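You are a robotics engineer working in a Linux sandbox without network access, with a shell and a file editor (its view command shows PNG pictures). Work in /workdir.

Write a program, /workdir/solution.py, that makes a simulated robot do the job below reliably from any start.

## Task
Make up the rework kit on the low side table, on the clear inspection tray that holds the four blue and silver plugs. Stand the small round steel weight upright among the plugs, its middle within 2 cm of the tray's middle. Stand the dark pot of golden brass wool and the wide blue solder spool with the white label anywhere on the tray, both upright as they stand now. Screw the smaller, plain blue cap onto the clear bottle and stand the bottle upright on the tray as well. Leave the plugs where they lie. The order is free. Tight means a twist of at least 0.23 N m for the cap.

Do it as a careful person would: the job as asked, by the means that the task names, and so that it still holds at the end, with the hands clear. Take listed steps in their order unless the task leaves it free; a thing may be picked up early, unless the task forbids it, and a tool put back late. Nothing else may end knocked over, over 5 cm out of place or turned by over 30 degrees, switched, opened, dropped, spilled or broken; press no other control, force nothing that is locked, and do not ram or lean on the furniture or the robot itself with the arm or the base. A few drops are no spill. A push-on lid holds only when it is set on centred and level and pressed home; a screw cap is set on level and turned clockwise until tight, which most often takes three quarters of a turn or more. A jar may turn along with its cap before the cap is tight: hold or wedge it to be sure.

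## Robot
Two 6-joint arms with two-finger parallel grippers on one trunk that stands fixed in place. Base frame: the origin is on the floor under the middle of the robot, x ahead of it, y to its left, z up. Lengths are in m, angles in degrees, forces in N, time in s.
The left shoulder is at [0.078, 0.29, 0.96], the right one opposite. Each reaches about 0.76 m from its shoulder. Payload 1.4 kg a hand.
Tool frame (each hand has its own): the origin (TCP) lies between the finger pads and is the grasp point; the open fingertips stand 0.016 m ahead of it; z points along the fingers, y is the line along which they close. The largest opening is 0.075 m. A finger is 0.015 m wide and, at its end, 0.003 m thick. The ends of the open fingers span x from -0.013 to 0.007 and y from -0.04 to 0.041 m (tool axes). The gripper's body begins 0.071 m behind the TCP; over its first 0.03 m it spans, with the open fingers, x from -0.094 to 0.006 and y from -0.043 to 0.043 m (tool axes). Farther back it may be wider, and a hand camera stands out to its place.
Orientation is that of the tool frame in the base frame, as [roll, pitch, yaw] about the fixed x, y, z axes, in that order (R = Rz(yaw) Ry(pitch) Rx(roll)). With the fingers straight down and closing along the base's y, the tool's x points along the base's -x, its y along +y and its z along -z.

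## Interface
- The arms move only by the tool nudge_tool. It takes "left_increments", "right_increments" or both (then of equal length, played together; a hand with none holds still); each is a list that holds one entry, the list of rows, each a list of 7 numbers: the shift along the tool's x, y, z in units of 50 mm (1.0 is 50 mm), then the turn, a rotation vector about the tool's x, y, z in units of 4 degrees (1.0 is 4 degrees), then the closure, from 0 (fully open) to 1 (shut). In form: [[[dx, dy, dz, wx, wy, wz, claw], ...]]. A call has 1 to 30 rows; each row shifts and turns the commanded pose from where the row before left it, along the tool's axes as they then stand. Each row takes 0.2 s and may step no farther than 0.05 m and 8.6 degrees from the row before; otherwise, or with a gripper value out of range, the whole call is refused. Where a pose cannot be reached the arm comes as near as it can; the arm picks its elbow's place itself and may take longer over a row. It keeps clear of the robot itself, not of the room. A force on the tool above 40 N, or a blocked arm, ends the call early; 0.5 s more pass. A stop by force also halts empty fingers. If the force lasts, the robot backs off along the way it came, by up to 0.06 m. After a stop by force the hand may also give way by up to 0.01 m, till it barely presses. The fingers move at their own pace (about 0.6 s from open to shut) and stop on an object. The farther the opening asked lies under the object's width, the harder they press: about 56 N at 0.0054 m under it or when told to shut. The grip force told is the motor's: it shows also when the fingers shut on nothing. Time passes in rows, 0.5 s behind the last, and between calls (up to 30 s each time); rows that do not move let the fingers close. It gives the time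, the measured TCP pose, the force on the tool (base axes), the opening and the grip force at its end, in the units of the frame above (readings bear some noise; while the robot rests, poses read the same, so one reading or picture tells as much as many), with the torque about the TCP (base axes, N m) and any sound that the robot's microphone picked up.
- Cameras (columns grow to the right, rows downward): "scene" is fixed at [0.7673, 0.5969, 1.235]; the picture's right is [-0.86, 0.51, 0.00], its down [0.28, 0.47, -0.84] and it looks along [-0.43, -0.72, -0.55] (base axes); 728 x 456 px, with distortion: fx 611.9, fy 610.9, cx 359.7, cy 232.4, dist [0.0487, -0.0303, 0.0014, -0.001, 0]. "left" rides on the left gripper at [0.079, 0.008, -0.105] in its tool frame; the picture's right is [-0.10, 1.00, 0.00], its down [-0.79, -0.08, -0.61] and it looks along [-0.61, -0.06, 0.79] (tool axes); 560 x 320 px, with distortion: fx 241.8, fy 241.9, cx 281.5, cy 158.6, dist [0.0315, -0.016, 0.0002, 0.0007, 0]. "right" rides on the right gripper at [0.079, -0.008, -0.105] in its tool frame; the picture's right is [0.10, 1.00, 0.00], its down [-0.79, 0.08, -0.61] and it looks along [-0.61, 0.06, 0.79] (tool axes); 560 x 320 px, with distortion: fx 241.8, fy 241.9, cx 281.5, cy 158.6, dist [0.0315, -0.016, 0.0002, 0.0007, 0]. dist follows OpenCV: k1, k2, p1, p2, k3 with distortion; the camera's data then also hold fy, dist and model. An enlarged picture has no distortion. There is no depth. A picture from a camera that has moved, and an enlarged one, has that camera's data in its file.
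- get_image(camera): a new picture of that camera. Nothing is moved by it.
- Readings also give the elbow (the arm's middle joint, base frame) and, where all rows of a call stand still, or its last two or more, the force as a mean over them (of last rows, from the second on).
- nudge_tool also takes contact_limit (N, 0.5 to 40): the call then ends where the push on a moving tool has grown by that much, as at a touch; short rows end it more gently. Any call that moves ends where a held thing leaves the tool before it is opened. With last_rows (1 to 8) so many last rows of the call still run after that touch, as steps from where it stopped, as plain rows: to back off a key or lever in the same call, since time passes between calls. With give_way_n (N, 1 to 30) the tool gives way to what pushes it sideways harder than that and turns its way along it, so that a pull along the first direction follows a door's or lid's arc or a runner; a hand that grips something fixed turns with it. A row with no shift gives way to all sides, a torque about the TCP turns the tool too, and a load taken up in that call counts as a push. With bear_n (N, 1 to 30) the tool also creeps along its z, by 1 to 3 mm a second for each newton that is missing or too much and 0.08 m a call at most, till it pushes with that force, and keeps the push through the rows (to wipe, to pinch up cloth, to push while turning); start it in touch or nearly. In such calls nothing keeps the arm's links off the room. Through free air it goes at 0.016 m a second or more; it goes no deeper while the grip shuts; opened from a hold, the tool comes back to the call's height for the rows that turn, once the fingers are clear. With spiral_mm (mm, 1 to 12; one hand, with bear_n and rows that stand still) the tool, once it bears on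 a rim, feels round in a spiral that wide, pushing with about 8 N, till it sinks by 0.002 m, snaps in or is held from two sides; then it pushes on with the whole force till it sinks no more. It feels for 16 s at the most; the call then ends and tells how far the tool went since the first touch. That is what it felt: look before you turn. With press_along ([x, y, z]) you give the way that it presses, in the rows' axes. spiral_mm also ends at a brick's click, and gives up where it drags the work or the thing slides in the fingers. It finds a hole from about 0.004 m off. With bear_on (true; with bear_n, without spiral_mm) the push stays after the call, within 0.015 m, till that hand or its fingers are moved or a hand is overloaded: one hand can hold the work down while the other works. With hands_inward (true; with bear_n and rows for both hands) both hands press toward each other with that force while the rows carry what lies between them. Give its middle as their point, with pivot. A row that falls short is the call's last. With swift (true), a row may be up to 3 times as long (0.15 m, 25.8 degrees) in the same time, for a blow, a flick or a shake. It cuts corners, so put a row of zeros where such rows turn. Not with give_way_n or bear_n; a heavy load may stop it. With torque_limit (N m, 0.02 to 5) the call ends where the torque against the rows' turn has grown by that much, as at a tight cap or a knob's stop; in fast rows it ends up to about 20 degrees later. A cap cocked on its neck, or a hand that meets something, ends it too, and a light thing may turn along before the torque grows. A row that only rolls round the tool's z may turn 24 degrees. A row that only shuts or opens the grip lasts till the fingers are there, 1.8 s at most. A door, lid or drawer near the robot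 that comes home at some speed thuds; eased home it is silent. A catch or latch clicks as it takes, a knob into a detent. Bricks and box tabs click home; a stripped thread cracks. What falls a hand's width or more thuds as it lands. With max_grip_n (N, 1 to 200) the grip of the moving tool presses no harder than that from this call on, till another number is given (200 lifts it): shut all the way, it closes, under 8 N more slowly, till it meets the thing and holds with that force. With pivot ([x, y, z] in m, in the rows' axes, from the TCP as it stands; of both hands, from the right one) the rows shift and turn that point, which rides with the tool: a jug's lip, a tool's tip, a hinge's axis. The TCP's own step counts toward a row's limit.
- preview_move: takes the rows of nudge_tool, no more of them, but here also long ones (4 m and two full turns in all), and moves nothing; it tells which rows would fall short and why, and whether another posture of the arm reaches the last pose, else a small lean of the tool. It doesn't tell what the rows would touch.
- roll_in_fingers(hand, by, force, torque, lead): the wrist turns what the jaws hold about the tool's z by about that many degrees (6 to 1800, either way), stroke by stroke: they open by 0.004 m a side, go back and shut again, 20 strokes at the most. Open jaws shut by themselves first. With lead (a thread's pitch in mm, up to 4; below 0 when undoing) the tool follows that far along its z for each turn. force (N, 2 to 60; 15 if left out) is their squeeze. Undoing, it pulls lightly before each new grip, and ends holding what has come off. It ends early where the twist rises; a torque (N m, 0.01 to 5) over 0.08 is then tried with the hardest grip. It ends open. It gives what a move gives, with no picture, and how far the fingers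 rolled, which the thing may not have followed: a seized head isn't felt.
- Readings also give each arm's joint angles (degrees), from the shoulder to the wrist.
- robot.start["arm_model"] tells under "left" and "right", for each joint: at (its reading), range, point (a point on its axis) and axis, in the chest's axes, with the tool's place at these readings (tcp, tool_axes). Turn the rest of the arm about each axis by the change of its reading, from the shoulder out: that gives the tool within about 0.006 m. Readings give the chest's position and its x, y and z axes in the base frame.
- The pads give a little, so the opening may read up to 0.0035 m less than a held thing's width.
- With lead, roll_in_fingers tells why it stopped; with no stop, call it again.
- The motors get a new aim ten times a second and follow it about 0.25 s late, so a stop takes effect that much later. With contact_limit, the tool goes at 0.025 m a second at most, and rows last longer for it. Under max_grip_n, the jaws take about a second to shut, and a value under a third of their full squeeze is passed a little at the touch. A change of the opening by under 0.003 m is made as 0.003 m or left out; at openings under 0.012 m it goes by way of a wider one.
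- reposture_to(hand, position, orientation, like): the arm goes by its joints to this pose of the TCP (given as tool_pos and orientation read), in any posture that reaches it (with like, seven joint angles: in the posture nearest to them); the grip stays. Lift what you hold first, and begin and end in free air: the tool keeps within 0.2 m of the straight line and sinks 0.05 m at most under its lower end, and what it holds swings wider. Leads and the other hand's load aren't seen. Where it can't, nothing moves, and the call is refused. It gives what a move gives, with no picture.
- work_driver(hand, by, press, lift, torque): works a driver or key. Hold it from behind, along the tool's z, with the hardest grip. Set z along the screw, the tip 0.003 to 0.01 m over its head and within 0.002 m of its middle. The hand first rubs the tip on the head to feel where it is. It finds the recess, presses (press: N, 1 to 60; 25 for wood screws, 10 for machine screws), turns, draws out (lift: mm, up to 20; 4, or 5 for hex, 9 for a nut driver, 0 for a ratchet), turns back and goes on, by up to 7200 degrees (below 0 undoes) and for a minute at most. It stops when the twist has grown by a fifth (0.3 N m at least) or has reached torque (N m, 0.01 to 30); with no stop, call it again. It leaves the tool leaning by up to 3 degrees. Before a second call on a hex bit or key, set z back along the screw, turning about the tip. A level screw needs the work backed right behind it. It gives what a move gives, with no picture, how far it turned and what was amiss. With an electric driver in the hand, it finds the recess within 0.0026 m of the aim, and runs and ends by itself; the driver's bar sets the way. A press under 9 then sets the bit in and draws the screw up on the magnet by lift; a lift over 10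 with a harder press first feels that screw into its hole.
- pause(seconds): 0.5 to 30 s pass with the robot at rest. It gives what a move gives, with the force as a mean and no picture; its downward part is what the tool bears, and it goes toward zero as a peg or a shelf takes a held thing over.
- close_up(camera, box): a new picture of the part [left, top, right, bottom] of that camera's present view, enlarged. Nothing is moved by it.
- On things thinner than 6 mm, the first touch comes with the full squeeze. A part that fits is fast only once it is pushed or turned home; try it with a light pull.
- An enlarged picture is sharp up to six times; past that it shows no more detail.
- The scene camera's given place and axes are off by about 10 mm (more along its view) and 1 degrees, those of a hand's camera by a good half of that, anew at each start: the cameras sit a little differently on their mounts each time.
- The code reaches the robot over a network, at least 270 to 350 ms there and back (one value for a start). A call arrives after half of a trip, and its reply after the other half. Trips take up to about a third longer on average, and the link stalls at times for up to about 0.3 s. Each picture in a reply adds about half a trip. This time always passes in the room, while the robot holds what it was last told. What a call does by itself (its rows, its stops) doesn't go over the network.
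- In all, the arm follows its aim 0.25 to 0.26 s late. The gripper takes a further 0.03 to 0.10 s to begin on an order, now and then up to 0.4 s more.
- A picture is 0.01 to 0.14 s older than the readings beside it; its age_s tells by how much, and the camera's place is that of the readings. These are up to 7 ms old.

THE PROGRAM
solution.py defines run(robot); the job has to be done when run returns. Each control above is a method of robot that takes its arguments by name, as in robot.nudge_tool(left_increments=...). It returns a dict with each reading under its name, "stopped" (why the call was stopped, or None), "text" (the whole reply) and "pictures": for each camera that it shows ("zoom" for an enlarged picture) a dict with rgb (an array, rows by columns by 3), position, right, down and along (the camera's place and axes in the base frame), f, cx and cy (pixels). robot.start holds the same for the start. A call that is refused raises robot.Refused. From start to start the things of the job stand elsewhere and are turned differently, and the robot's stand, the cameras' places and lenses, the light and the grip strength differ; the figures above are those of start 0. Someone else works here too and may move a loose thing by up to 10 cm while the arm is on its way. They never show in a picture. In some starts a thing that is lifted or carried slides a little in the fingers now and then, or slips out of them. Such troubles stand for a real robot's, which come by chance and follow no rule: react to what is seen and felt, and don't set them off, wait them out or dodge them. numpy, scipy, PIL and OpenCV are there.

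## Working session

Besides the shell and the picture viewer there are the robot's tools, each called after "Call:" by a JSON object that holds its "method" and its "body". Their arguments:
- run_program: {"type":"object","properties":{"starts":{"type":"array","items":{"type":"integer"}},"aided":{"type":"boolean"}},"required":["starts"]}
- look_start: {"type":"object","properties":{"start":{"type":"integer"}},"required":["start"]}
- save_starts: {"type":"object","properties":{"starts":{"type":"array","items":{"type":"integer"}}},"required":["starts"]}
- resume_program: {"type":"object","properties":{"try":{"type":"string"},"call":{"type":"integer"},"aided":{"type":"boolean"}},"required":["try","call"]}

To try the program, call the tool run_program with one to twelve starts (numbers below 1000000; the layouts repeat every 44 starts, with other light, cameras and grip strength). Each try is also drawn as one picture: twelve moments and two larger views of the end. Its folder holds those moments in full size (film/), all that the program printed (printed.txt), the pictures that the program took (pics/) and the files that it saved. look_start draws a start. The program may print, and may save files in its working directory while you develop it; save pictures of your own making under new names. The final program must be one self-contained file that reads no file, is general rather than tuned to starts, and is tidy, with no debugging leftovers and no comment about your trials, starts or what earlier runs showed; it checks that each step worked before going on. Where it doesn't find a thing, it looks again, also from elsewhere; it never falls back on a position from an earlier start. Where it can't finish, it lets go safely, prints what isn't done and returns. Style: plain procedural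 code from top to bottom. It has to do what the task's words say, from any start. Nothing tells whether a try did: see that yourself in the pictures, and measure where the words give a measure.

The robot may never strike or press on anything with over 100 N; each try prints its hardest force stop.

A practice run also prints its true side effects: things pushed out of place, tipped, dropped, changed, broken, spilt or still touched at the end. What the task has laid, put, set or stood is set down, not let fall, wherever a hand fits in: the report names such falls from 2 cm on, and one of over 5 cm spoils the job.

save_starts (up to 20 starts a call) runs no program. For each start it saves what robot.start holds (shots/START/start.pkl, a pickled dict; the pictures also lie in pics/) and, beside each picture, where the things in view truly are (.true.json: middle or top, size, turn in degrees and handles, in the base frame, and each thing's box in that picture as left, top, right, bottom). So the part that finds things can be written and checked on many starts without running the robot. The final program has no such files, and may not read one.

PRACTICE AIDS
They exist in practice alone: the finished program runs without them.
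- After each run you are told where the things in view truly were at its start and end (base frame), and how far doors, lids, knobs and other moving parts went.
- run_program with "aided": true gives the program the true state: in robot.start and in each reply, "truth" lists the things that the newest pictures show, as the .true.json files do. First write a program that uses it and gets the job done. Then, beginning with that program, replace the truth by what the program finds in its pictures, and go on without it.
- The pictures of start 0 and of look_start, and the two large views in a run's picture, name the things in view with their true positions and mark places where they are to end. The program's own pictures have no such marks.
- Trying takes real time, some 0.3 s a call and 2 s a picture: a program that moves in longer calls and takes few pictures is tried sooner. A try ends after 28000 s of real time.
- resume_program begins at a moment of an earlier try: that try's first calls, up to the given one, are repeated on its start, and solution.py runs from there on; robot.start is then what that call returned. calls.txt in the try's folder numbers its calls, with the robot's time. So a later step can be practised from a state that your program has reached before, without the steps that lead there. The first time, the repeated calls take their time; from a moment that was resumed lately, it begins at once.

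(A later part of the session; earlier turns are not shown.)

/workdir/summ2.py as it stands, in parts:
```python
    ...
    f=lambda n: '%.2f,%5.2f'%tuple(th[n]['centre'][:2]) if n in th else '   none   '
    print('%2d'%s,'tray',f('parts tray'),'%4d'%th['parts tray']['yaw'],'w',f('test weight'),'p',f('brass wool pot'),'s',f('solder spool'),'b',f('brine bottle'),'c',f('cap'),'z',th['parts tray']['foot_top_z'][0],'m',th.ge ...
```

```bash
cd /workdir; ls -R runs/004_start0 | head -70; cat runs/004_start0/calls.txt | cut -c1-200; grep -v '^right_\|^chest' runs/004_start0/printed.txt | cut -c1-600 | head -90
```

```text
runs/004_start0:
calls.txt
film
film.png
pics
printed.txt
solution.py

runs/004_start0/film:
00_0s.png
01_5s.png
02_5s.png
03_11s.png
04_11s.png
05_16s.png
06_16s.png
07_22s.png
08_22s.png
09_30s.png
10_30s.png
11_30s.png

runs/004_start0/pics:
000_left.json
000_left.png
000_right.json
000_right.png
000_scene.json
000_scene.png
021_left.json
021_left.png
022_zoom.json
022_zoom.png
023_zoom.json
023_zoom.png
024_zoom.json
024_zoom.png
025_zoom.json
025_zoom.png
1 1.7 s nudge_tool
2 2.9 s nudge_tool
3 4.1 s nudge_tool
4 5.4 s nudge_tool
5 6.4 s nudge_tool
6 7.5 s nudge_tool
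7 8.6 s nudge_tool
8 9.6 s nudge_tool
9 10.7 s nudge_tool
10 11.7 s nudge_tool
11 12.7 s nudge_tool
12 13.7 s nudge_tool
13 14.8 s nudge_tool
14 15.8 s nudge_tool
15 16.8 s nudge_tool
16 17.9 s nudge_tool
17 18.2 s preview_move
18 18.6 s get_image
19 19.1 s close_up
20 19.6 s close_up
21 20.1 s close_up
22 20.6 s close_up
23 22.1 s pause
24 23.3 s reposture_to
25 30.2 s roll_in_fingers
['Refused', 'start']
[{'name': 'test weight', 'centre': [0.358, 0.105, 0.682], 'size': [0.032, 0.032, 0.044], 'yaw': -55.0, 'tilt': 0, 'foot_top_z': [0.66, 0.704]}, {'name': 'parts tray', 'centre': [0.61, 0.019, 0.668], 'size': [0.302, 0.212, 0.016], 'yaw': 90.0, 'tilt': 0, 'foot_top_z': [0.66, 0.676]}, {'name': 'brass wool pot', 'centre': [0.44, 0.107, 0.678], 'size': [0.056, 0.056, 0.037], 'yaw': -159.0, 'tilt': 0, 'foot_top_z': [0.66, 0.697]}, {'name': 'solder spool', 'centre': [0.45, -0.006, 0.68], 'size': [0.068, 0.068, 0.04], 'yaw': 180.0, 'tilt': 0, 'foot_top_z': [0.66, 0.7]}, {'name': 'brine bottle', 'cent
== down 0.1 keys ['stopped', 'time', 'left_tool_pos', 'left_orientation', 'left_contact_force', 'left_moment', 'left_grip_width', 'left_grasp_force', 'left_joint angles', 'left_elbow', 'right_tool_pos', 'right_orientation', 'right_contact_force', 'right_moment', 'right_grip_width', 'right_grasp_force', 'right_joint angles', 'right_elbow', "left joints allow a turn about the tool's z of", 'chest position', 'chest axes', 'truth', 'pictures'] pics []
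time: 1.7
left_tool_pos: [0.3023, 0.1458, 0.8989]
left_orientation: [-179.9, 0.9, 179.9]
left_contact_force: [-0.2, 0.8, 2.6]
left_moment: [0.06, 0.08, -0.03]
left_grip_width: 0.075
left_grasp_force: 0.1
left_joint angles: [28.5, 13.5, 0.0, 108.0, 57.7, 90.4, 28.4]
left_elbow: [0.1319, 0.2608, 1.2169]
left joints allow a turn about the tool's z of: [150.0, -90.0]
2.9 [0.3024, 0.1461, 0.8989] [-179.9, 0.9, 179.9] [-0.1, -0.7, 1.6]
4.1 [0.3023, 0.1462, 0.8988] [180.0, 0.9, 179.9] [-0.1, -0.4, 1.6]
5.4 [0.3022, 0.1462, 0.8988] [180.0, 0.9, 179.9] [0.1, 0.7, 1.6]
6.4 [0.3024, 0.1467, 0.8974] [179.9, 0.6, 179.9] [-5.4, 0.5, -0.4]
7.5 [0.3022, 0.1472, 0.895] [179.7, 0.2, 179.9] [-3.4, 1.3, 0.3]
8.6 [0.3049, 0.1469, 0.8958] [179.8, 0.4, 179.9] [-3.7, 1.2, -1.4]
9.6 [0.3067, 0.1473, 0.8951] [179.8, 0.4, -180.0] [-3.4, 0.9, -0.3]
10.7 [0.3087, 0.1473, 0.8952] [179.8, 0.4, -180.0] [-5.7, 1.8, -1.2]
11.7 [0.3113, 0.147, 0.8953] [179.8, 0.5, -180.0] [-4.2, 0.8, -1.0]
12.7 [0.3114, 0.1471, 0.8962] [179.8, 0.5, -180.0] [-2.6, 1.7, -0.9]
13.7 [0.3119, 0.1475, 0.8981] [179.8, 0.4, -180.0] [-3.5, 1.2, -0.2]
14.8 [0.3121, 0.1474, 0.8989] [179.8, 0.4, -180.0] [-1.7, 1.2, -0.8]
15.8 [0.3122, 0.1474, 0.9005] [179.7, 0.3, 180.0] [-2.3, 0.6, -1.5]
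16.8 [0.3115, 0.1482, 0.902] [179.6, 0.0, -180.0] [-1.7, 0.4, -1.6]
17.9 [0.3115, 0.1478, 0.9032] [179.6, 0.0, -180.0] [-2.4, 0.5, -1.6]
== preview keys ['stopped', 'left hand would fall short', 'truth', 'pictures'] pics []
left hand would fall short: row 1 (row 1: joint 4 at its end (1 is at the shoulder); short by 0.226 m and 0.0 degrees; no clear posture reaches the last pose from here)
== img keys ['stopped', 'taken', 'truth', 'pictures'] pics ['left']
taken
[{'name': 'test weight', 'centre': [0.358, 0.105, 0.682], 'size': [0.032, 0.032, 0.044], 'yaw': -55.0, 'tilt': 0, 'foot_top_z': [0.66, 0.704]}, {'name': 'parts tray', 'centre': [0.61, 0.019, 0.668], 'size': [0.302, 0.212, 0.016], 'yaw': 90.0, 'tilt': 0, 'foot_top_z': [0.66, 0.676]}, {'name': 'brass wool pot', 'centre': [0.44, 0.107, 0.678], 'size': [0.056, 0.056, 0.037], 'yaw': -159.0, 'tilt': 0, 'foot_top_z': [0.66, 0.697]}, {'name': 'solder spool', 'centre': [0.45, -0.006, 0.68], 'size': [0.068, 0.068, 0.04], 'yaw': 180.0, 'tilt': 0, 'foot_top_z': [0.66, 0.7]}, {'name': 'brine bottle', 'cent
== zoom keys ['stopped', '2.28 times; it has an f, cx and cy of its own', 'truth', 'pictures'] pics ['zoom']
2.28 times; it has an f, cx and cy of its own
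{'position': array([0.232 , 0.1545, 1.0084]), 'right': array([0.0989, 0.9951, 0.0082]), 'down': array([ 0.7871, -0.0832,  0.6112]), 'along': array([ 0.6089, -0.054 , -0.7914]), 'f': 551.6, 'cx': 283.4, 'cy': 223.7, 'age_s': 0.027, 'rgb': (318, 560, 3)}
{'position': array([0.2321, 0.1545, 1.0084]), 'right': array([0.0989, 0.9951, 0.0082]), 'down': array([ 0.787 , -0.0832,  0.6113]), 'along': array([ 0.609 , -0.054 , -0.7914]), 'f': 241.4, 'cx': 282.3, 'cy': 157.7, 'age_s': 0.027, 'rgb': (318, 560, 3)}
{'position': array([0.7673, 0.5969, 1.235 ]), 'right': array([-0.8581,  0.5134,  0.    ]), 'down': array([ 0.2818,  0.471 , -0.8359]), 'along': array([-0.4292, -0.7173, -0.5489]), 'f': 910.3, 'cx': 407.1, 'cy': 122.7, 'age_s': 0.104, 'rgb': (453, 728, 3)}
{'position': array([0.7673, 0.5969, 1.235 ]), 'right': array([-0.8581,  0.5134,  0.    ]), 'down': array([ 0.2818,  0.471 , -0.8359]), 'along': array([-0.4292, -0.7173, -0.5489]), 'f': 1386.8, 'cx': 317.8, 'cy': 186.9, 'age_s': 0.071, 'rgb': (453, 728, 3)}
== pause keys ['stopped', 'time', 'left_tool_pos', 'left_orientation', 'left_contact_force', 'left_mean force', 'left_moment', 'left_grip_width', 'left_grasp_force', 'left_joint angles', 'left_elbow', 'right_tool_pos', 'right_orientation', 'right_contact_force', 'right_mean force', 'right_moment', 'right_grip_width', 'right_grasp_force', 'right_joint angles', 'right_elbow', 'chest position', 'chest axes', 'truth', 'pictures'] pics []
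time: 22.1
left_tool_pos: [0.3118, 0.1478, 0.9033]
left_orientation: [179.6, 0.0, -180.0]
left_contact_force: [-1.0, 0.2, -1.5]
left_mean force: [-1.5, 0.33, -1.43]
left_moment: [-0.04, -0.03, 0.04]
left_grip_width: 0.075
left_grasp_force: 0.0
left_joint angles: [27.4, 15.6, 0.0, 104.3, 60.2, 90.4, 27.4]
left_elbow: [0.1409, 0.2579, 1.2141]
== repost keys ['stopped', 'time', 'left_tool_pos', 'left_orientation', 'left_contact_force', 'left_moment', 'left_grip_width', 'left_grasp_force', 'left_joint angles', 'left_elbow', 'right_tool_pos', 'right_orientation', 'right_contact_force', 'right_moment', 'right_grip_width', 'right_grasp_force', 'right_joint angles', 'right_elbow', 'chest position', 'chest axes', 'truth', 'pictures'] pics []
time: 23.3
left_tool_pos: [0.3585, 0.1035, 0.8521]
left_orientation: [-180.0, 0.1, 179.8]
left_contact_force: [-4.8, 3.7, 0.3]
left_moment: [0.07, 0.02, -0.02]
left_grip_width: 0.075
left_grasp_force: 0.0
left_joint angles: [29.9, 31.9, 0.0, 93.1, 54.9, 90.1, 29.7]
left_elbow: [0.1981, 0.2199, 1.1838]
== roll keys ['stopped', 'time', 'left_tool_pos', 'left_orientation', 'left_contact_force', 'left_mean force', 'left_moment', 'left_grip_width', 'left_grasp_force', 'left_joint angles', 'left_elbow', 'right_tool_pos', 'right_orientation', 'right_contact_force', 'right_mean force', 'right_moment', 'right_grip_width', 'right_grasp_force', 'right_joint angles', 'right_elbow', 'chest position', 'chest axes', 'fingers rolled', 'strokes', 'truth', 'pictures'] pics []
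time: 30.2
left_tool_pos: [0.3597, 0.1013, 0.8519]
left_orientation: [180.0, 0.2, -179.8]
left_contact_force: [-1.4, 0.8, 0.2]
left_mean force: [-1.02, 1.06, 0.45]
left_moment: [-0.03, 0.02, -0.02]
left_grip_width: 0.0
left_grasp_force: 43.4
left_joint angles: [30.1, 32.3, 0.0, 92.5, 55.0, 90.1, 30.2]
left_elbow: [0.1991, 0.219, 1.1831]
fingers rolled: 0.0
strokes: 0
stopped: the jaws are shut, and hold nothing
```

```bash
cd /workdir/runs/004_start0/pics; python3 -c "
import cv2,numpy as np
a=[cv2.imread(f) for f in ['021_left.png','022_zoom.png','025_zoom.png']]
a=[cv2.resize(x,None,fx=1,fy=1) for x in a]
W=np.zeros((640,560+728,3),np.uint8)
W[:320,:560]=a[0];W[320:638,:560]=a[1];W[:453,560:]=a[2]
cv2.imwrite('/tmp/a.png',W)"
```

```text
(no output)
```

View /tmp/a.png

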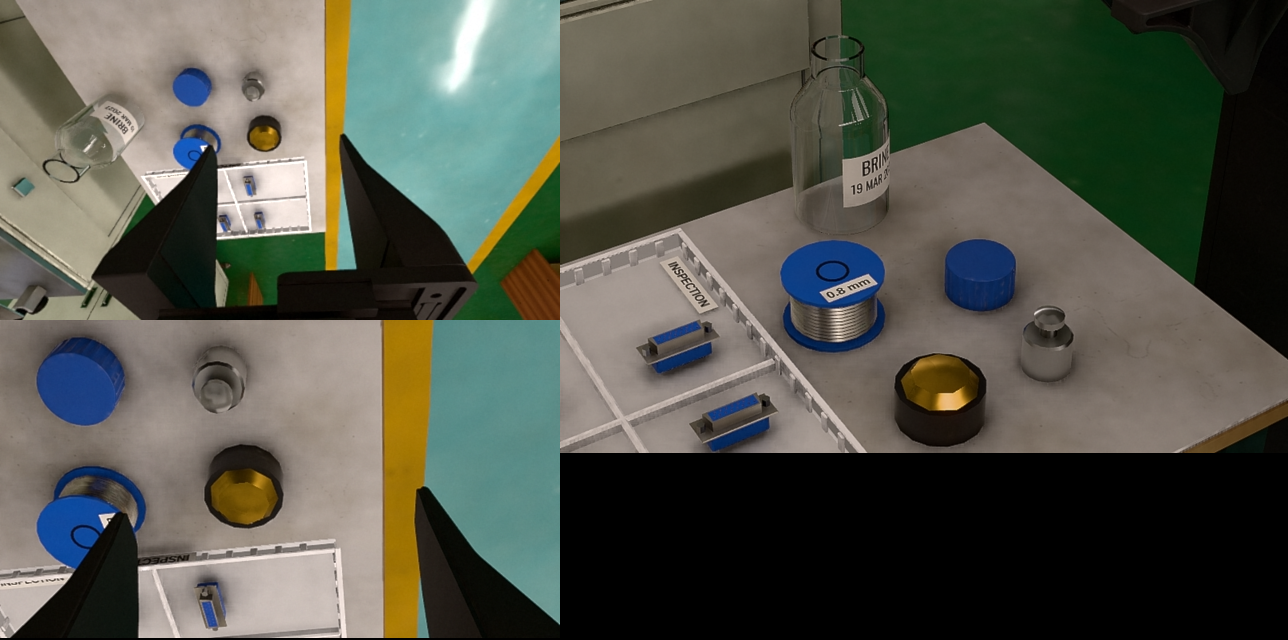

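```bash
mkdir -p /workdir/dev; cd /workdir/dev; cat > u.py <<'E'
import json,pickle,numpy as np,cv2
def start(s): return pickle.load(open(f'/workdir/shots/{s}/start.pkl','rb'))
def truth(s):
    th={}
    for c in ['scene','left','right']:
        for t in json.load(open(f'/workdir/shots/{s}/pics/000_{c}.true.json'))['things']: th[t['name']]=t
    return th
def proj(p,X):
    R=np.array([p['right'],p['down'],p['along']]); c=(np.asarray(X)-p['position'])@R.T
    x=c[...,0]/c[...,2]; y=c[...,1]/c[...,2]
    if 'dist' in p:
        k1,k2,p1,p2,k3=p['dist']; r=x*x+y*y; g=1+k1*r+k2*r*r
        x,y=x*g+2*p1*x*y+p2*(r+2*x*x), y*g+p1*(r+2*y*y)+2*p2*x*y
    return np.stack([p['f']*x+p['cx'],p.get('fy',p['f'])*y+p['cy']],-1)
E
python3 - <<'E'
from u import *
ims=[]
for s in [16,38]:
    p=start(s)['pictures']['scene']; c=np.array(truth(s)['inspection machine take-up spool']['centre'])
    Y,Z=np.meshgrid(np.arange(-0.6,0.2,0.00125),np.arange(1.35,0.8,-0.00125))
    X=np.stack([0*Y+c[0],Y+c[1],Z],-1); uv=proj(p,X).astype(np.float32)
    im=cv2.remap(p['rgb'],uv[...,0],uv[...,1],1)
    for y in np.arange(-0.6,0.2,0.1): cv2.line(im,(int((y+.6)*800),0),(int((y+.6)*800),440),(255,255,0),1); cv2.putText(im,'%.1f'%y,(int((y+.6)*800),12),0,.4,(255,0,255))
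    for z in np.arange(0.8,1.35,0.1): cv2.line(im,(0,int((1.35-z)*800)),(640,int((1.35-z)*800)),(255,255,0),1); cv2.putText(im,'%.1f'%z,(0,int((1.35-z)*800)),0,.4,(255,0,255))
    ims.append(im)
cv2.imwrite('/tmp/a.png',np.hstack(ims)[:,:,::-1])
E
```

```text
(no output)
```

View /tmp/a.png

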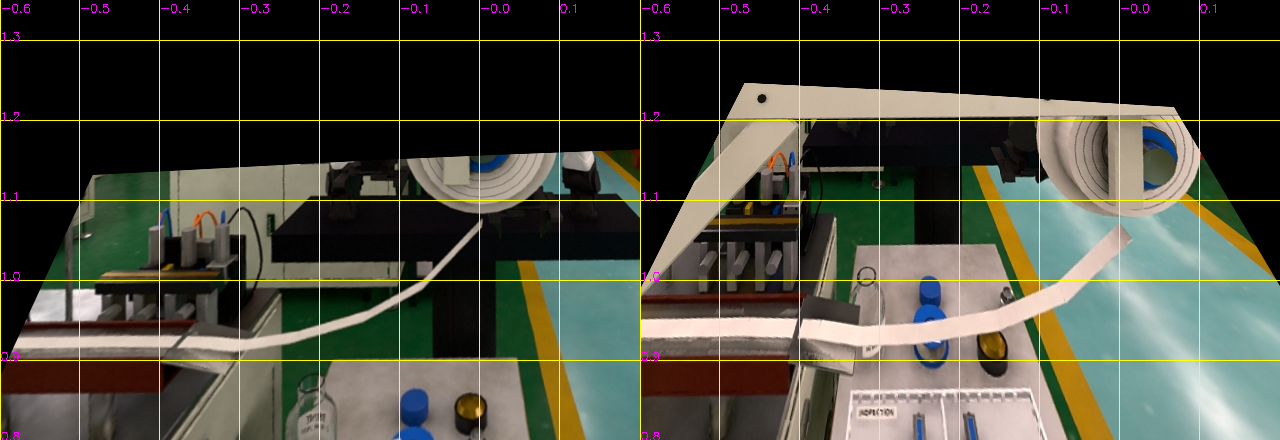

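```bash
cd /workdir/dev; cat > kin.py <<'E'
import numpy as np
from scipy.spatial.transform import Rotation as Rot
BASE={'left':np.array([0.06,0.3,0.96]),'right':np.array([0.06,-0.3,0.96])}
L0,L1,L2,L3,BEND=0.02,0.264,0.2522,0.074,13.75
TOOL=np.array([0.0435,0,0.1666])
def rot(v): return Rot.from_rotvec(v).as_matrix()
def rpy(a): return Rot.from_euler('xyz',a,degrees=True).as_matrix()
def tool_axes(heading,tilt):
    h,t=np.radians([heading,tilt]); c,s=np.cos(h),np.sin(h)
    z=np.array([c*np.sin(t),s*np.sin(t),-np.cos(t)]); y=np.array([-s,c,0.])
    return np.column_stack([np.cross(y,z),y,z])
def ik(hand,p,R):
    W=p-R@TOOL-BASE[hand]; az=np.arctan2(W[1],W[0]); e=np.array([np.cos(az),np.sin(az),0]); n=np.array([-e[1],e[0],0]); up=np.array([0,0,1.])
    z=R[:,2]; side=z@n; d=z-side*n; d/=np.linalg.norm(d)
    a4=np.arctan2(d@e,d[2])%(2*np.pi)
    r,h=W@e-L3*(d@e)-L0,W[2]-L3*d[2]; D=np.hypot(r,h)
    c=(D*D-L1*L1-L2*L2)/(2*L1*L2)
    if c>1: return None
    b=np.arccos(c); q2=np.arctan2(r,h)-np.arctan2(L2*np.sin(b),L1+L2*c)
    q3=np.degrees(b)+BEND; q2=np.degrees(q2); q4=np.degrees(a4)-q2-q3
    x0=np.cross(n,d); y0=np.cross(z,x0)
    q6=np.degrees(np.arctan2(R[:,0]@y0,R[:,0]@x0))
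    return np.array([np.degrees(az),q2,q3,q4,np.degrees(np.arcsin(side)),q6])
if __name__=='__main__':
    from u import *
    for s in [0,9,18]:
        d=start(s)
        for h in ['left','right']:
            print(ik(h,np.array(d[h+'_tool_pos']),rpy(d[h+'_orientation'])).round(1),d[h+'_joint angles'])
E
python3 kin.py
```

```text
[-28.5  11.   89.1  79.7   0.3 -28.3] [28.4, 11.1, 0.0, 89.1, 79.6, 90.4, 28.2]
[41.6 11.6 89.2 78.8  0.4 41.5] [41.5, 11.6, 0.0, 89.3, 78.7, 89.6, 41.4]
[26.5 24.7 80.4 74.4  0.6 26.3] [-26.5, 24.8, 0.0, 80.3, 74.4, 90.7, -26.3]
[19.  17.2 89.6 73.1  0.5 18.9] [19.0, 17.3, 0.0, 89.5, 73.1, 89.5, 18.9]
[-43.   14.7  87.3  77.3   0.5 -42.3] [42.9, 14.7, 0.0, 87.4, 77.1, 90.5, 42.3]
[19.7 19.8 97.5 62.6  0.4 19.6] [19.7, 19.9, 0.0, 97.4, 62.5, 89.6, 19.6]
```

```bash
cd /workdir; (sed -n '1,/^if __name__/p' dev/kin.py | head -n -1; cat <<'E'
import pickle
def pose(r,h): return np.array(r[h+'_tool_pos']),rpy(r[h+'_orientation'])
def rows_to(p,R,q,S,claw):
    w=Rot.from_matrix(R.T@S).as_rotvec(); n=int(max(1,np.ceil(np.linalg.norm(q-p)/0.03),np.ceil(np.degrees(np.linalg.norm(w))/6)))
    return [list(map(float,np.r_[(R@rot(w*i/n)).T@(q-p)/n/0.05,np.degrees(w)/n/4,claw])) for i in range(n)]
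def run(robot):
    st=robot.start; T={t['name']:t for t in st['truth']}; rng=np.random.default_rng(int(st['left_tool_pos'][0]*1e4))
    objs=[(np.array(t['centre']),t['size'][0]/2,t['foot_top_z'][1]) for n,t in T.items() if 'size' in t and n not in('parts tray','data plug')]
    pts=np.array([[x,y,z] for z,xs in[(0.016,(-.013,.007)),(-.03,(-.05,.007)),(-.071,(-.094,.006)),(-.1,(-.094,.1))] for x in np.linspace(*xs,5) for y in(-.045,0,.045)])
    def ok(h,p,R):
        q=ik(h,p,R)
        if q is None or not(22<q[2]<160 and abs(q[3])<84 and abs(q[4])<70 and abs(q[5])<100): return False
        P=p+pts@R.T
        if P[:,2].min()<0.73 or P[:,0].min()<0.2: return False
        if (p-R@[0.04,0,0.24])[0]<0.22: return False
        return all(not((np.linalg.norm(P[:,:2]-c[:2],axis=1)<r+0.04)&(P[:,2]<top+0.035)).any() for c,r,top in objs)
    r=st; log=[]
    def go(h,q,S):
        nonlocal r
        rows=rows_to(*pose(r,h),q,S,0)
        for i in range(0,len(rows),28): r=robot.nudge_tool(**{h+'_increments':[rows[i:i+28]+[[0]*7]]})
    for h,sg in(('right',-1),('left',1)):
        go(h,np.array([0.3,0.3*sg,0.93]),tool_axes(0,0))
    for h,sg in(('left',1),('right',-1)):
        for k in range(20):
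            p0,R0=pose(r,h)
            for _ in range(5000):
                c=np.array(T[rng.choice(['solder spool','brass wool pot','cap','parts tray'])]['centre'])+np.r_[rng.normal(0,.02,2),0]
                az=np.degrees(np.arctan2(*(c-BASE[h])[1::-1]))
                S=tool_axes(az+rng.uniform(-50,50),rng.choice([0,0,15,30,45]))
                p=c-S@(np.array([0.079,0,-0.105])+np.array([-.61,0,.79])*rng.uniform(.2,.36)+[rng.uniform(0,.05),0,0])
                w=Rot.from_matrix(R0.T@S).as_rotvec()
                if all(ok(h,p0+(p-p0)*a,R0@rot(w*a)) for a in np.linspace(0.1,1,10)): break
            else: print('none'); continue
            go(h,p,S)
            im=robot.get_image(camera=h)['pictures'][h]
            log.append(dict(hand=h,pic=im,want=(p,S),r={k:v for k,v in r.items() if k not in('pictures','truth','text')}))
            if k%5==0:
                sc=st['pictures']['scene']; d=np.array([sc['right'],sc['down'],sc['along']])@(p-S@[0.02,0,0.08]-sc['position']); u,v=sc['f']*d[0]/d[2]+sc['cx'],sc['f']*d[1]/d[2]+sc['cy']; s=0.17*sc['f']/d[2]
                try: log[-1]['zoom']=robot.close_up(camera='scene',box=[max(0,u-s),max(0,v-s),min(728,u+s),min(456,v+s)])['pictures']['zoom']
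                except robot.Refused as e: print(e)
        p0,R0=pose(r,h); go(h,np.array([p0[0]-.03,p0[1],0.9]),tool_axes(-sg*25,10)); go(h,np.array([0.3,0.3*sg,0.93]),tool_axes(0,0))
    pickle.dump(dict(log=log,truth=st['truth'],start={k:v for k,v in st.items()}),open('log.pkl','wb'))
E
) > solution.py
```

```text
(no output)
```

Call:
{"method": "run_program", "body": {"starts": [0,9,36,19], "aided": true}}

```text
start 0: the program ran to its end; ended at 107 s after 55 calls; force stops 0; side effects: none; picture: runs/005_start0/film.png
truly, at the start (base frame, m): test weight middle [0.358, 0.105, 0.682], turned -55.0 degrees; parts tray middle [0.61, 0.019, 0.668], turned 90.0 degrees; brass wool pot middle [0.44, 0.107, 0.678], turned -159.0 degrees; solder spool middle [0.45, -0.006, 0.68], turned 180.0 degrees; brine bottle middle [0.383, -0.112, 0.728], turned -158.0 degrees; cap middle [0.35, 0.019, 0.673], turned 90.0 degrees; inspection machine take-up spool middle [0.649, 0.03, 1.175], turned to 0.0 degrees (shut 0.0, open 360.0); data plug middle [0.555, 0.059, 0.674], turned 180.0 degrees; data plug middle [0.555, -0.021, 0.674], turned 180.0 degrees
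truly, at the end (base frame, m): test weight middle [0.358, 0.105, 0.682], turned -55.0 degrees; parts tray middle [0.61, 0.019, 0.668], turned 90.0 degrees; brass wool pot middle [0.44, 0.107, 0.678], turned -159.0 degrees; solder spool middle [0.45, -0.006, 0.68], turned 180.0 degrees; brine bottle middle [0.383, -0.112, 0.728], turned -158.0 degrees; cap middle [0.35, 0.019, 0.673], turned 90.0 degrees; data plug middle [0.555, 0.059, 0.674], turned 180.0 degrees
truly, parts that move: inspection machine take-up spool turns from 0 (shut) to 360 (open) degrees: 0 at the start, 0 to 0 on the way, 0 at the end
none
none
none
none
none
none
none
none
none
none
none
none
none
none
none
none
none
none

start 9: the program ran to its end; ended at 141 s after 94 calls; force stops 0; side effects: none; picture: runs/005_start9/film.png
truly, at the start (base frame, m): test weight middle [0.467, 0.072, 0.682], turned -45.0 degrees; parts tray middle [0.677, -0.052, 0.668], turned 85.0 degrees; brass wool pot middle [0.5, -0.023, 0.678], turned -12.0 degrees; solder spool middle [0.466, -0.105, 0.68], turned 180.0 degrees; brine bottle middle [0.321, -0.212, 0.728], turned -96.0 degrees; cap middle [0.366, -0.08, 0.673], turned 90.0 degrees; data plug middle [0.618, -0.087, 0.674], turned 175.0 degrees; data plug middle [0.626, -0.007, 0.674], turned 175.0 degrees
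truly, at the end (base frame, m): test weight middle [0.467, 0.072, 0.682], turned -45.0 degrees; parts tray middle [0.677, -0.052, 0.668], turned 85.0 degrees; brass wool pot middle [0.5, -0.023, 0.678], turned -12.0 degrees; solder spool middle [0.466, -0.105, 0.68], turned 180.0 degrees; brine bottle middle [0.321, -0.212, 0.728], turned -96.0 degrees; cap middle [0.366, -0.08, 0.673], turned 90.0 degrees

start 36: the program ran to its end; ended at 146 s after 94 calls; force stops 0; side effects: none; picture: runs/005_start36/film.png
truly, at the start (base frame, m): test weight middle [0.487, 0.198, 0.682], turned -37.0 degrees; parts tray middle [0.66, 0.13, 0.668], turned 90.0 degrees; brass wool pot middle [0.376, 0.244, 0.678], turned 49.0 degrees; solder spool middle [0.5, 0.105, 0.68], turned 180.0 degrees; brine bottle middle [0.489, -0.006, 0.728], turned 11.0 degrees; cap middle [0.4, 0.13, 0.673], turned 90.0 degrees; data plug middle [0.605, 0.09, 0.674], turned 180.0 degrees; data plug middle [0.605, 0.17, 0.674], turned 180.0 degrees; inspection machine take-up spool middle [0.699, 0.08, 1.175], turned to 0.0 degrees (shut 0.0, open 360.0)
truly, at the end (base frame, m): test weight middle [0.487, 0.198, 0.682], turned -37.0 degrees; parts tray middle [0.66, 0.13, 0.668], turned 90.0 degrees; brass wool pot middle [0.376, 0.244, 0.678], turned 49.0 degrees; solder spool middle [0.5, 0.105, 0.68], turned 180.0 degrees; brine bottle middle [0.489, -0.006, 0.728], turned 11.0 degrees; cap middle [0.4, 0.13, 0.673], turned 90.0 degrees; data plug middle [0.605, 0.17, 0.674], turned 180.0 degrees
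truly, parts that move: inspection machine take-up spool turns from 0 (shut) to 360 (open) degrees: 0 at the start, 0 to 0 on the way, 0 at the end

start 19: the program ran to its end; ended at 146 s after 94 calls; force stops 0; side effects: none; picture: runs/005_start19/film.png
truly, at the start (base frame, m): test weight middle [0.553, 0.131, 0.682], turned 32.0 degrees; parts tray middle [0.699, -0.03, 0.668], turned 90.0 degrees; brass wool pot middle [0.472, 0.047, 0.678], turned 59.0 degrees; solder spool middle [0.542, -0.107, 0.68], turned 93.0 degrees; brine bottle middle [0.424, -0.169, 0.728], turned 130.0 degrees; cap middle [0.439, -0.03, 0.673], turned 90.0 degrees; data plug middle [0.644, -0.07, 0.674], turned 180.0 degrees; data plug middle [0.644, 0.01, 0.674], turned 180.0 degrees
truly, at the end (base frame, m): test weight middle [0.553, 0.131, 0.682], turned 32.0 degrees; parts tray middle [0.699, -0.03, 0.668], turned 90.0 degrees; brass wool pot middle [0.472, 0.047, 0.678], turned 59.0 degrees; solder spool middle [0.542, -0.107, 0.68], turned 93.0 degrees; brine bottle middle [0.424, -0.169, 0.728], turned 130.0 degrees; cap middle [0.439, -0.03, 0.673], turned 90.0 degrees
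truly, parts that move: inspection machine take-up spool turns from 0 (shut) to 360 (open) degrees: 0 at the start, 0 to 0 on the way, 0 at the end
```

```bash
cd /workdir; ls runs runs/*/ | head -50
```

```text
runs:
004_start0
005_start0
005_start19
005_start36
005_start9

runs/004_start0/:
calls.txt
film
film.png
pics
printed.txt
solution.py

runs/005_start0/:
calls.txt
film
film.png
log.pkl
pics
printed.txt
solution.py

runs/005_start19/:
calls.txt
film
film.png
log.pkl
pics
printed.txt
solution.py

runs/005_start36/:
calls.txt
film
film.png
log.pkl
pics
printed.txt
solution.py

runs/005_start9/:
calls.txt
film
film.png
log.pkl
pics
printed.txt
solution.py
```

```bash
cd /workdir/dev; python3 - <<'E'
from u import *
from kin import *
ims=[]
for s in [9,36,19]:
    L=pickle.load(open(f'../runs/005_start{s}/log.pkl','rb'))['log']
    for e in L:
        if 'zoom' in e:
            z=e['zoom']; im=(255*(z['rgb']/255.)**0.5).astype(np.uint8)
            h=e['hand']; p=np.array(e['r'][h+'_tool_pos']); R=rpy(e['r'][h+'_orientation'])
            for X in [[0,0,0],[0.079,0,-0.105],[-.094,.043,-.071],[-.094,-.043,-.071],[.006,.043,-.071],[.006,-.043,-.071],[0,.04,.016],[0,-.04,.016],[-.0435,0,-.1666]]:
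                cv2.circle(im,tuple(proj(z,p+R@X).astype(int).tolist()),3,(255,0,0),-1)
            ims.append(im[:453,138:590])
sel=[0,1,2,5,9,10,16,17]
W=np.vstack([np.hstack([ims[i] for i in sel[r*4:r*4+4]]) for r in range(2)])
cv2.imwrite('/tmp/a.png',cv2.resize(W,None,fx=.85,fy=.85,interpolation=3)[:,:,::-1])
E
```

```text
(no output)
```

View /tmp/a.png

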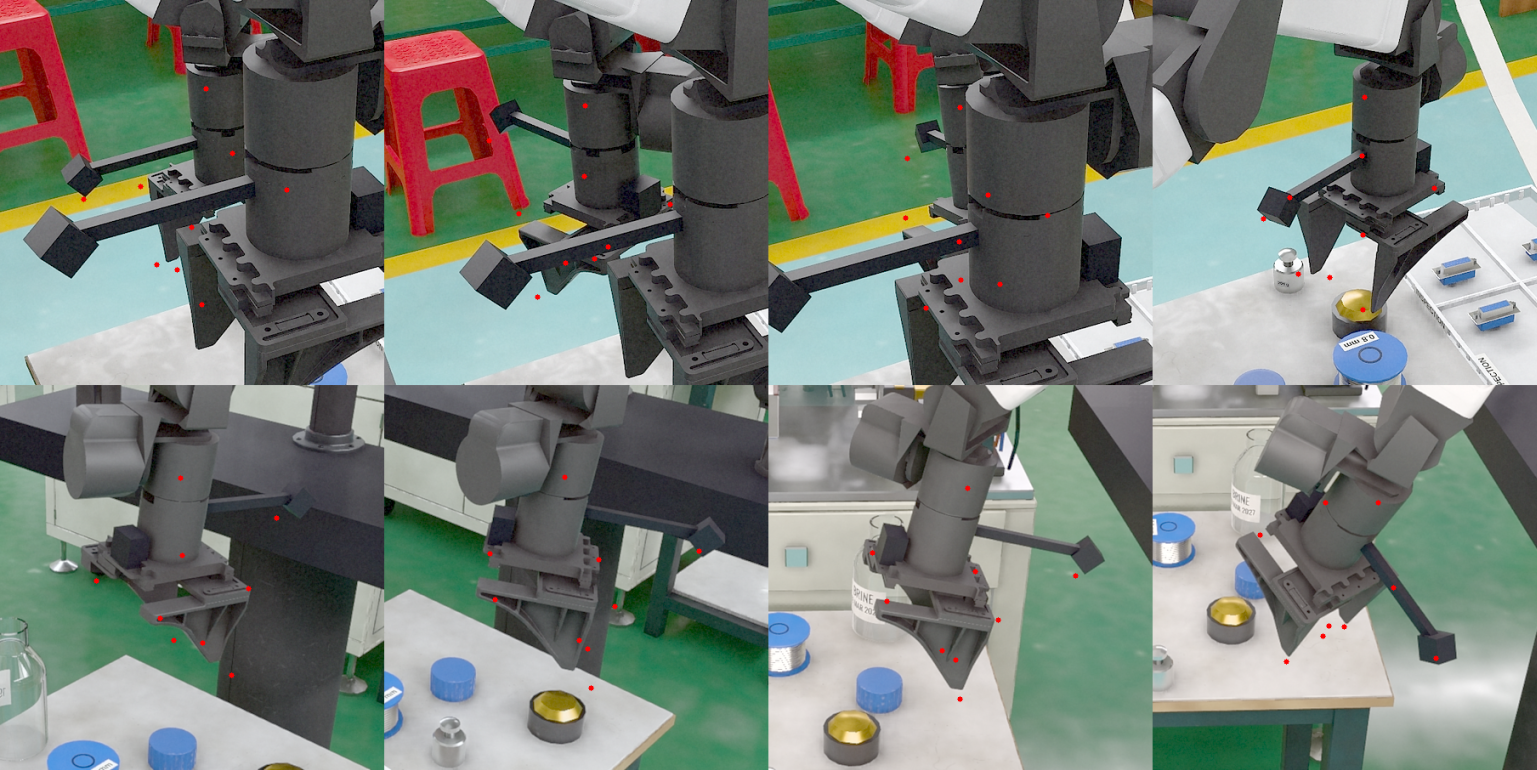

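```bash
cd /workdir/dev; python3 - <<'E'
from u import *
from kin import *
ims=[]
for s,ks in [(9,[3,7,25]),(36,[2,11,30]),(19,[4,22,33])]:
    L=pickle.load(open(f'../runs/005_start{s}/log.pkl','rb'))
    T=L['truth'];L=L['log']
    for k in ks:
        p=L[k]['pic']; im=p['rgb'].copy()
        for t in T:
            if 'size' in t: cv2.circle(im,tuple(proj(p,t['centre'][:2]+[t['foot_top_z'][1]]).astype(int).tolist()),2,(255,0,0),-1)
        ims.append(im)
W=np.vstack([np.hstack(ims[r*3:r*3+3]) for r in range(3)])
cv2.imwrite('/tmp/a.png',W[:,:,::-1])
E
```

```text
(no output)
```

View /tmp/a.png

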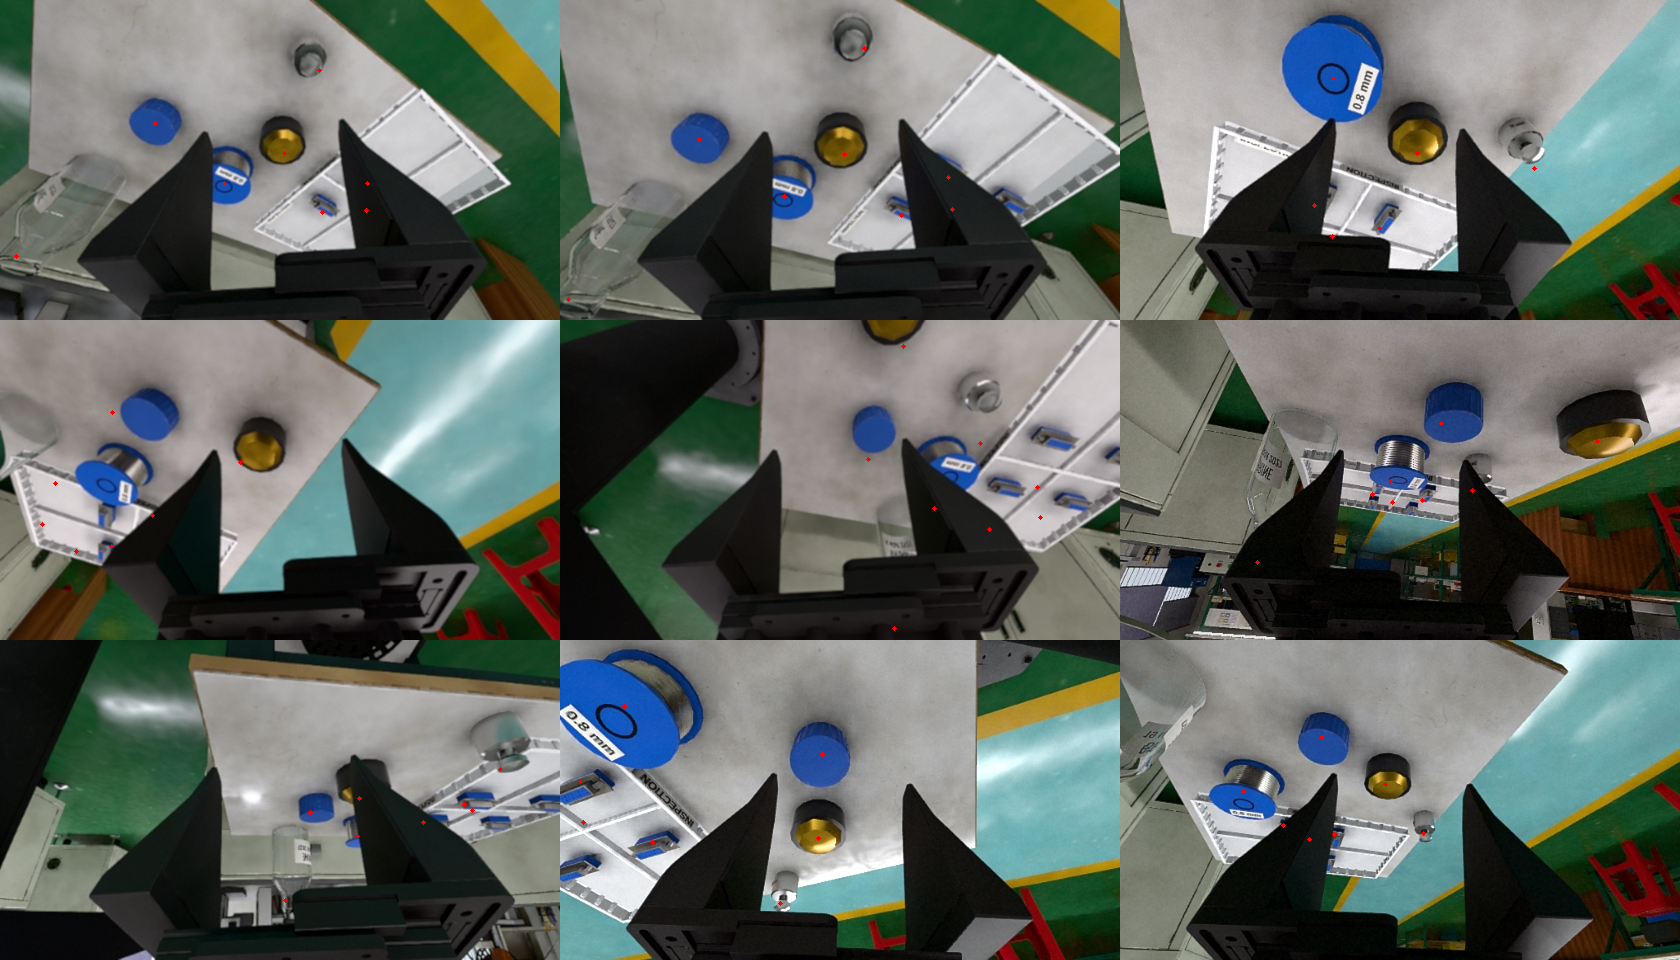

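```bash
cd /workdir; python3 - <<'E'
import json
b={t['name']:t['box'] for t in json.load(open('shots/19/pics/000_scene.true.json'))['things'] if t['name'] in('test weight','brass wool pot','solder spool','brine bottle','cap','parts tray')}
open('solution.py','w').write(f'''
import pickle
def run(robot):
    out={{}}
    for n,(l,t,r,b) in {b}.items():
        u,v=(l+r)/2,(t+b)/2; h=max((b-t)/2+6,(r-l)/3.2+4,38)
        out[n]=robot.close_up(camera='scene',box=[u-1.6*h,v-h,u+1.6*h,v+h])['pictures']['zoom']
    out['all']=robot.close_up(camera='scene',box=[130,170,500,400])['pictures']['zoom']
    out['corner']=robot.close_up(camera='scene',box=[220,285,340,360])['pictures']['zoom']
    pickle.dump(out,open('z.pkl','wb'))
''')
E
```

```text
(no output)
```

Call:
{"method": "run_program", "body": {"starts": [19], "aided": true}}

```text
start 19: the program ran to its end; ended at 4 s after 8 calls; force stops 0; side effects: none; picture: runs/006_start19/film.png
truly, at the start (base frame, m): test weight middle [0.553, 0.131, 0.682], turned 32.0 degrees; parts tray middle [0.699, -0.03, 0.668], turned 90.0 degrees; brass wool pot middle [0.472, 0.047, 0.678], turned 59.0 degrees; solder spool middle [0.542, -0.107, 0.68], turned 93.0 degrees; brine bottle middle [0.424, -0.169, 0.728], turned 130.0 degrees; cap middle [0.439, -0.03, 0.673], turned 90.0 degrees; data plug middle [0.644, -0.07, 0.674], turned 180.0 degrees; data plug middle [0.644, 0.01, 0.674], turned 180.0 degrees
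truly, at the end (base frame, m): test weight middle [0.553, 0.131, 0.682], turned 32.0 degrees; parts tray middle [0.699, -0.03, 0.668], turned 90.0 degrees; brass wool pot middle [0.472, 0.047, 0.678], turned 59.0 degrees; solder spool middle [0.542, -0.107, 0.68], turned 93.0 degrees; brine bottle middle [0.424, -0.169, 0.728], turned 130.0 degrees; cap middle [0.439, -0.03, 0.673], turned 90.0 degrees; data plug middle [0.644, -0.07, 0.674], turned 180.0 degrees; data plug middle [0.644, 0.01, 0.674], turned 180.0 degrees
```

```bash
cd /workdir/dev; python3 - <<'E'
from u import *
Z=pickle.load(open('../runs/006_start19/z.pkl','rb'))
a=[Z[n]['rgb'][:,190:540] for n in('test weight','brass wool pot','solder spool','brine bottle')]
b=[Z['cap']['rgb'][:,190:540],Z['parts tray']['rgb'][:,60:700],Z['corner']['rgb'][:,200:610]]
print({k:(v['f'],v['rgb'].shape) for k,v in Z.items()})
cv2.imwrite('/tmp/a.png',np.vstack([np.hstack(a),np.hstack(b)])[:,:,::-1])
E
```

```text
{'test weight': (3665.7, (453, 728, 3)), 'parts tray': (2203.2, (453, 728, 3)), 'brass wool pot': (3653.9, (453, 728, 3)), 'solder spool': (3650.0, (453, 728, 3)), 'brine bottle': (3221.4, (453, 728, 3)), 'cap': (3650.0, (453, 728, 3)), 'all': (1208.9, (453, 728, 3)), 'corner': (3701.6, (453, 728, 3))}
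```

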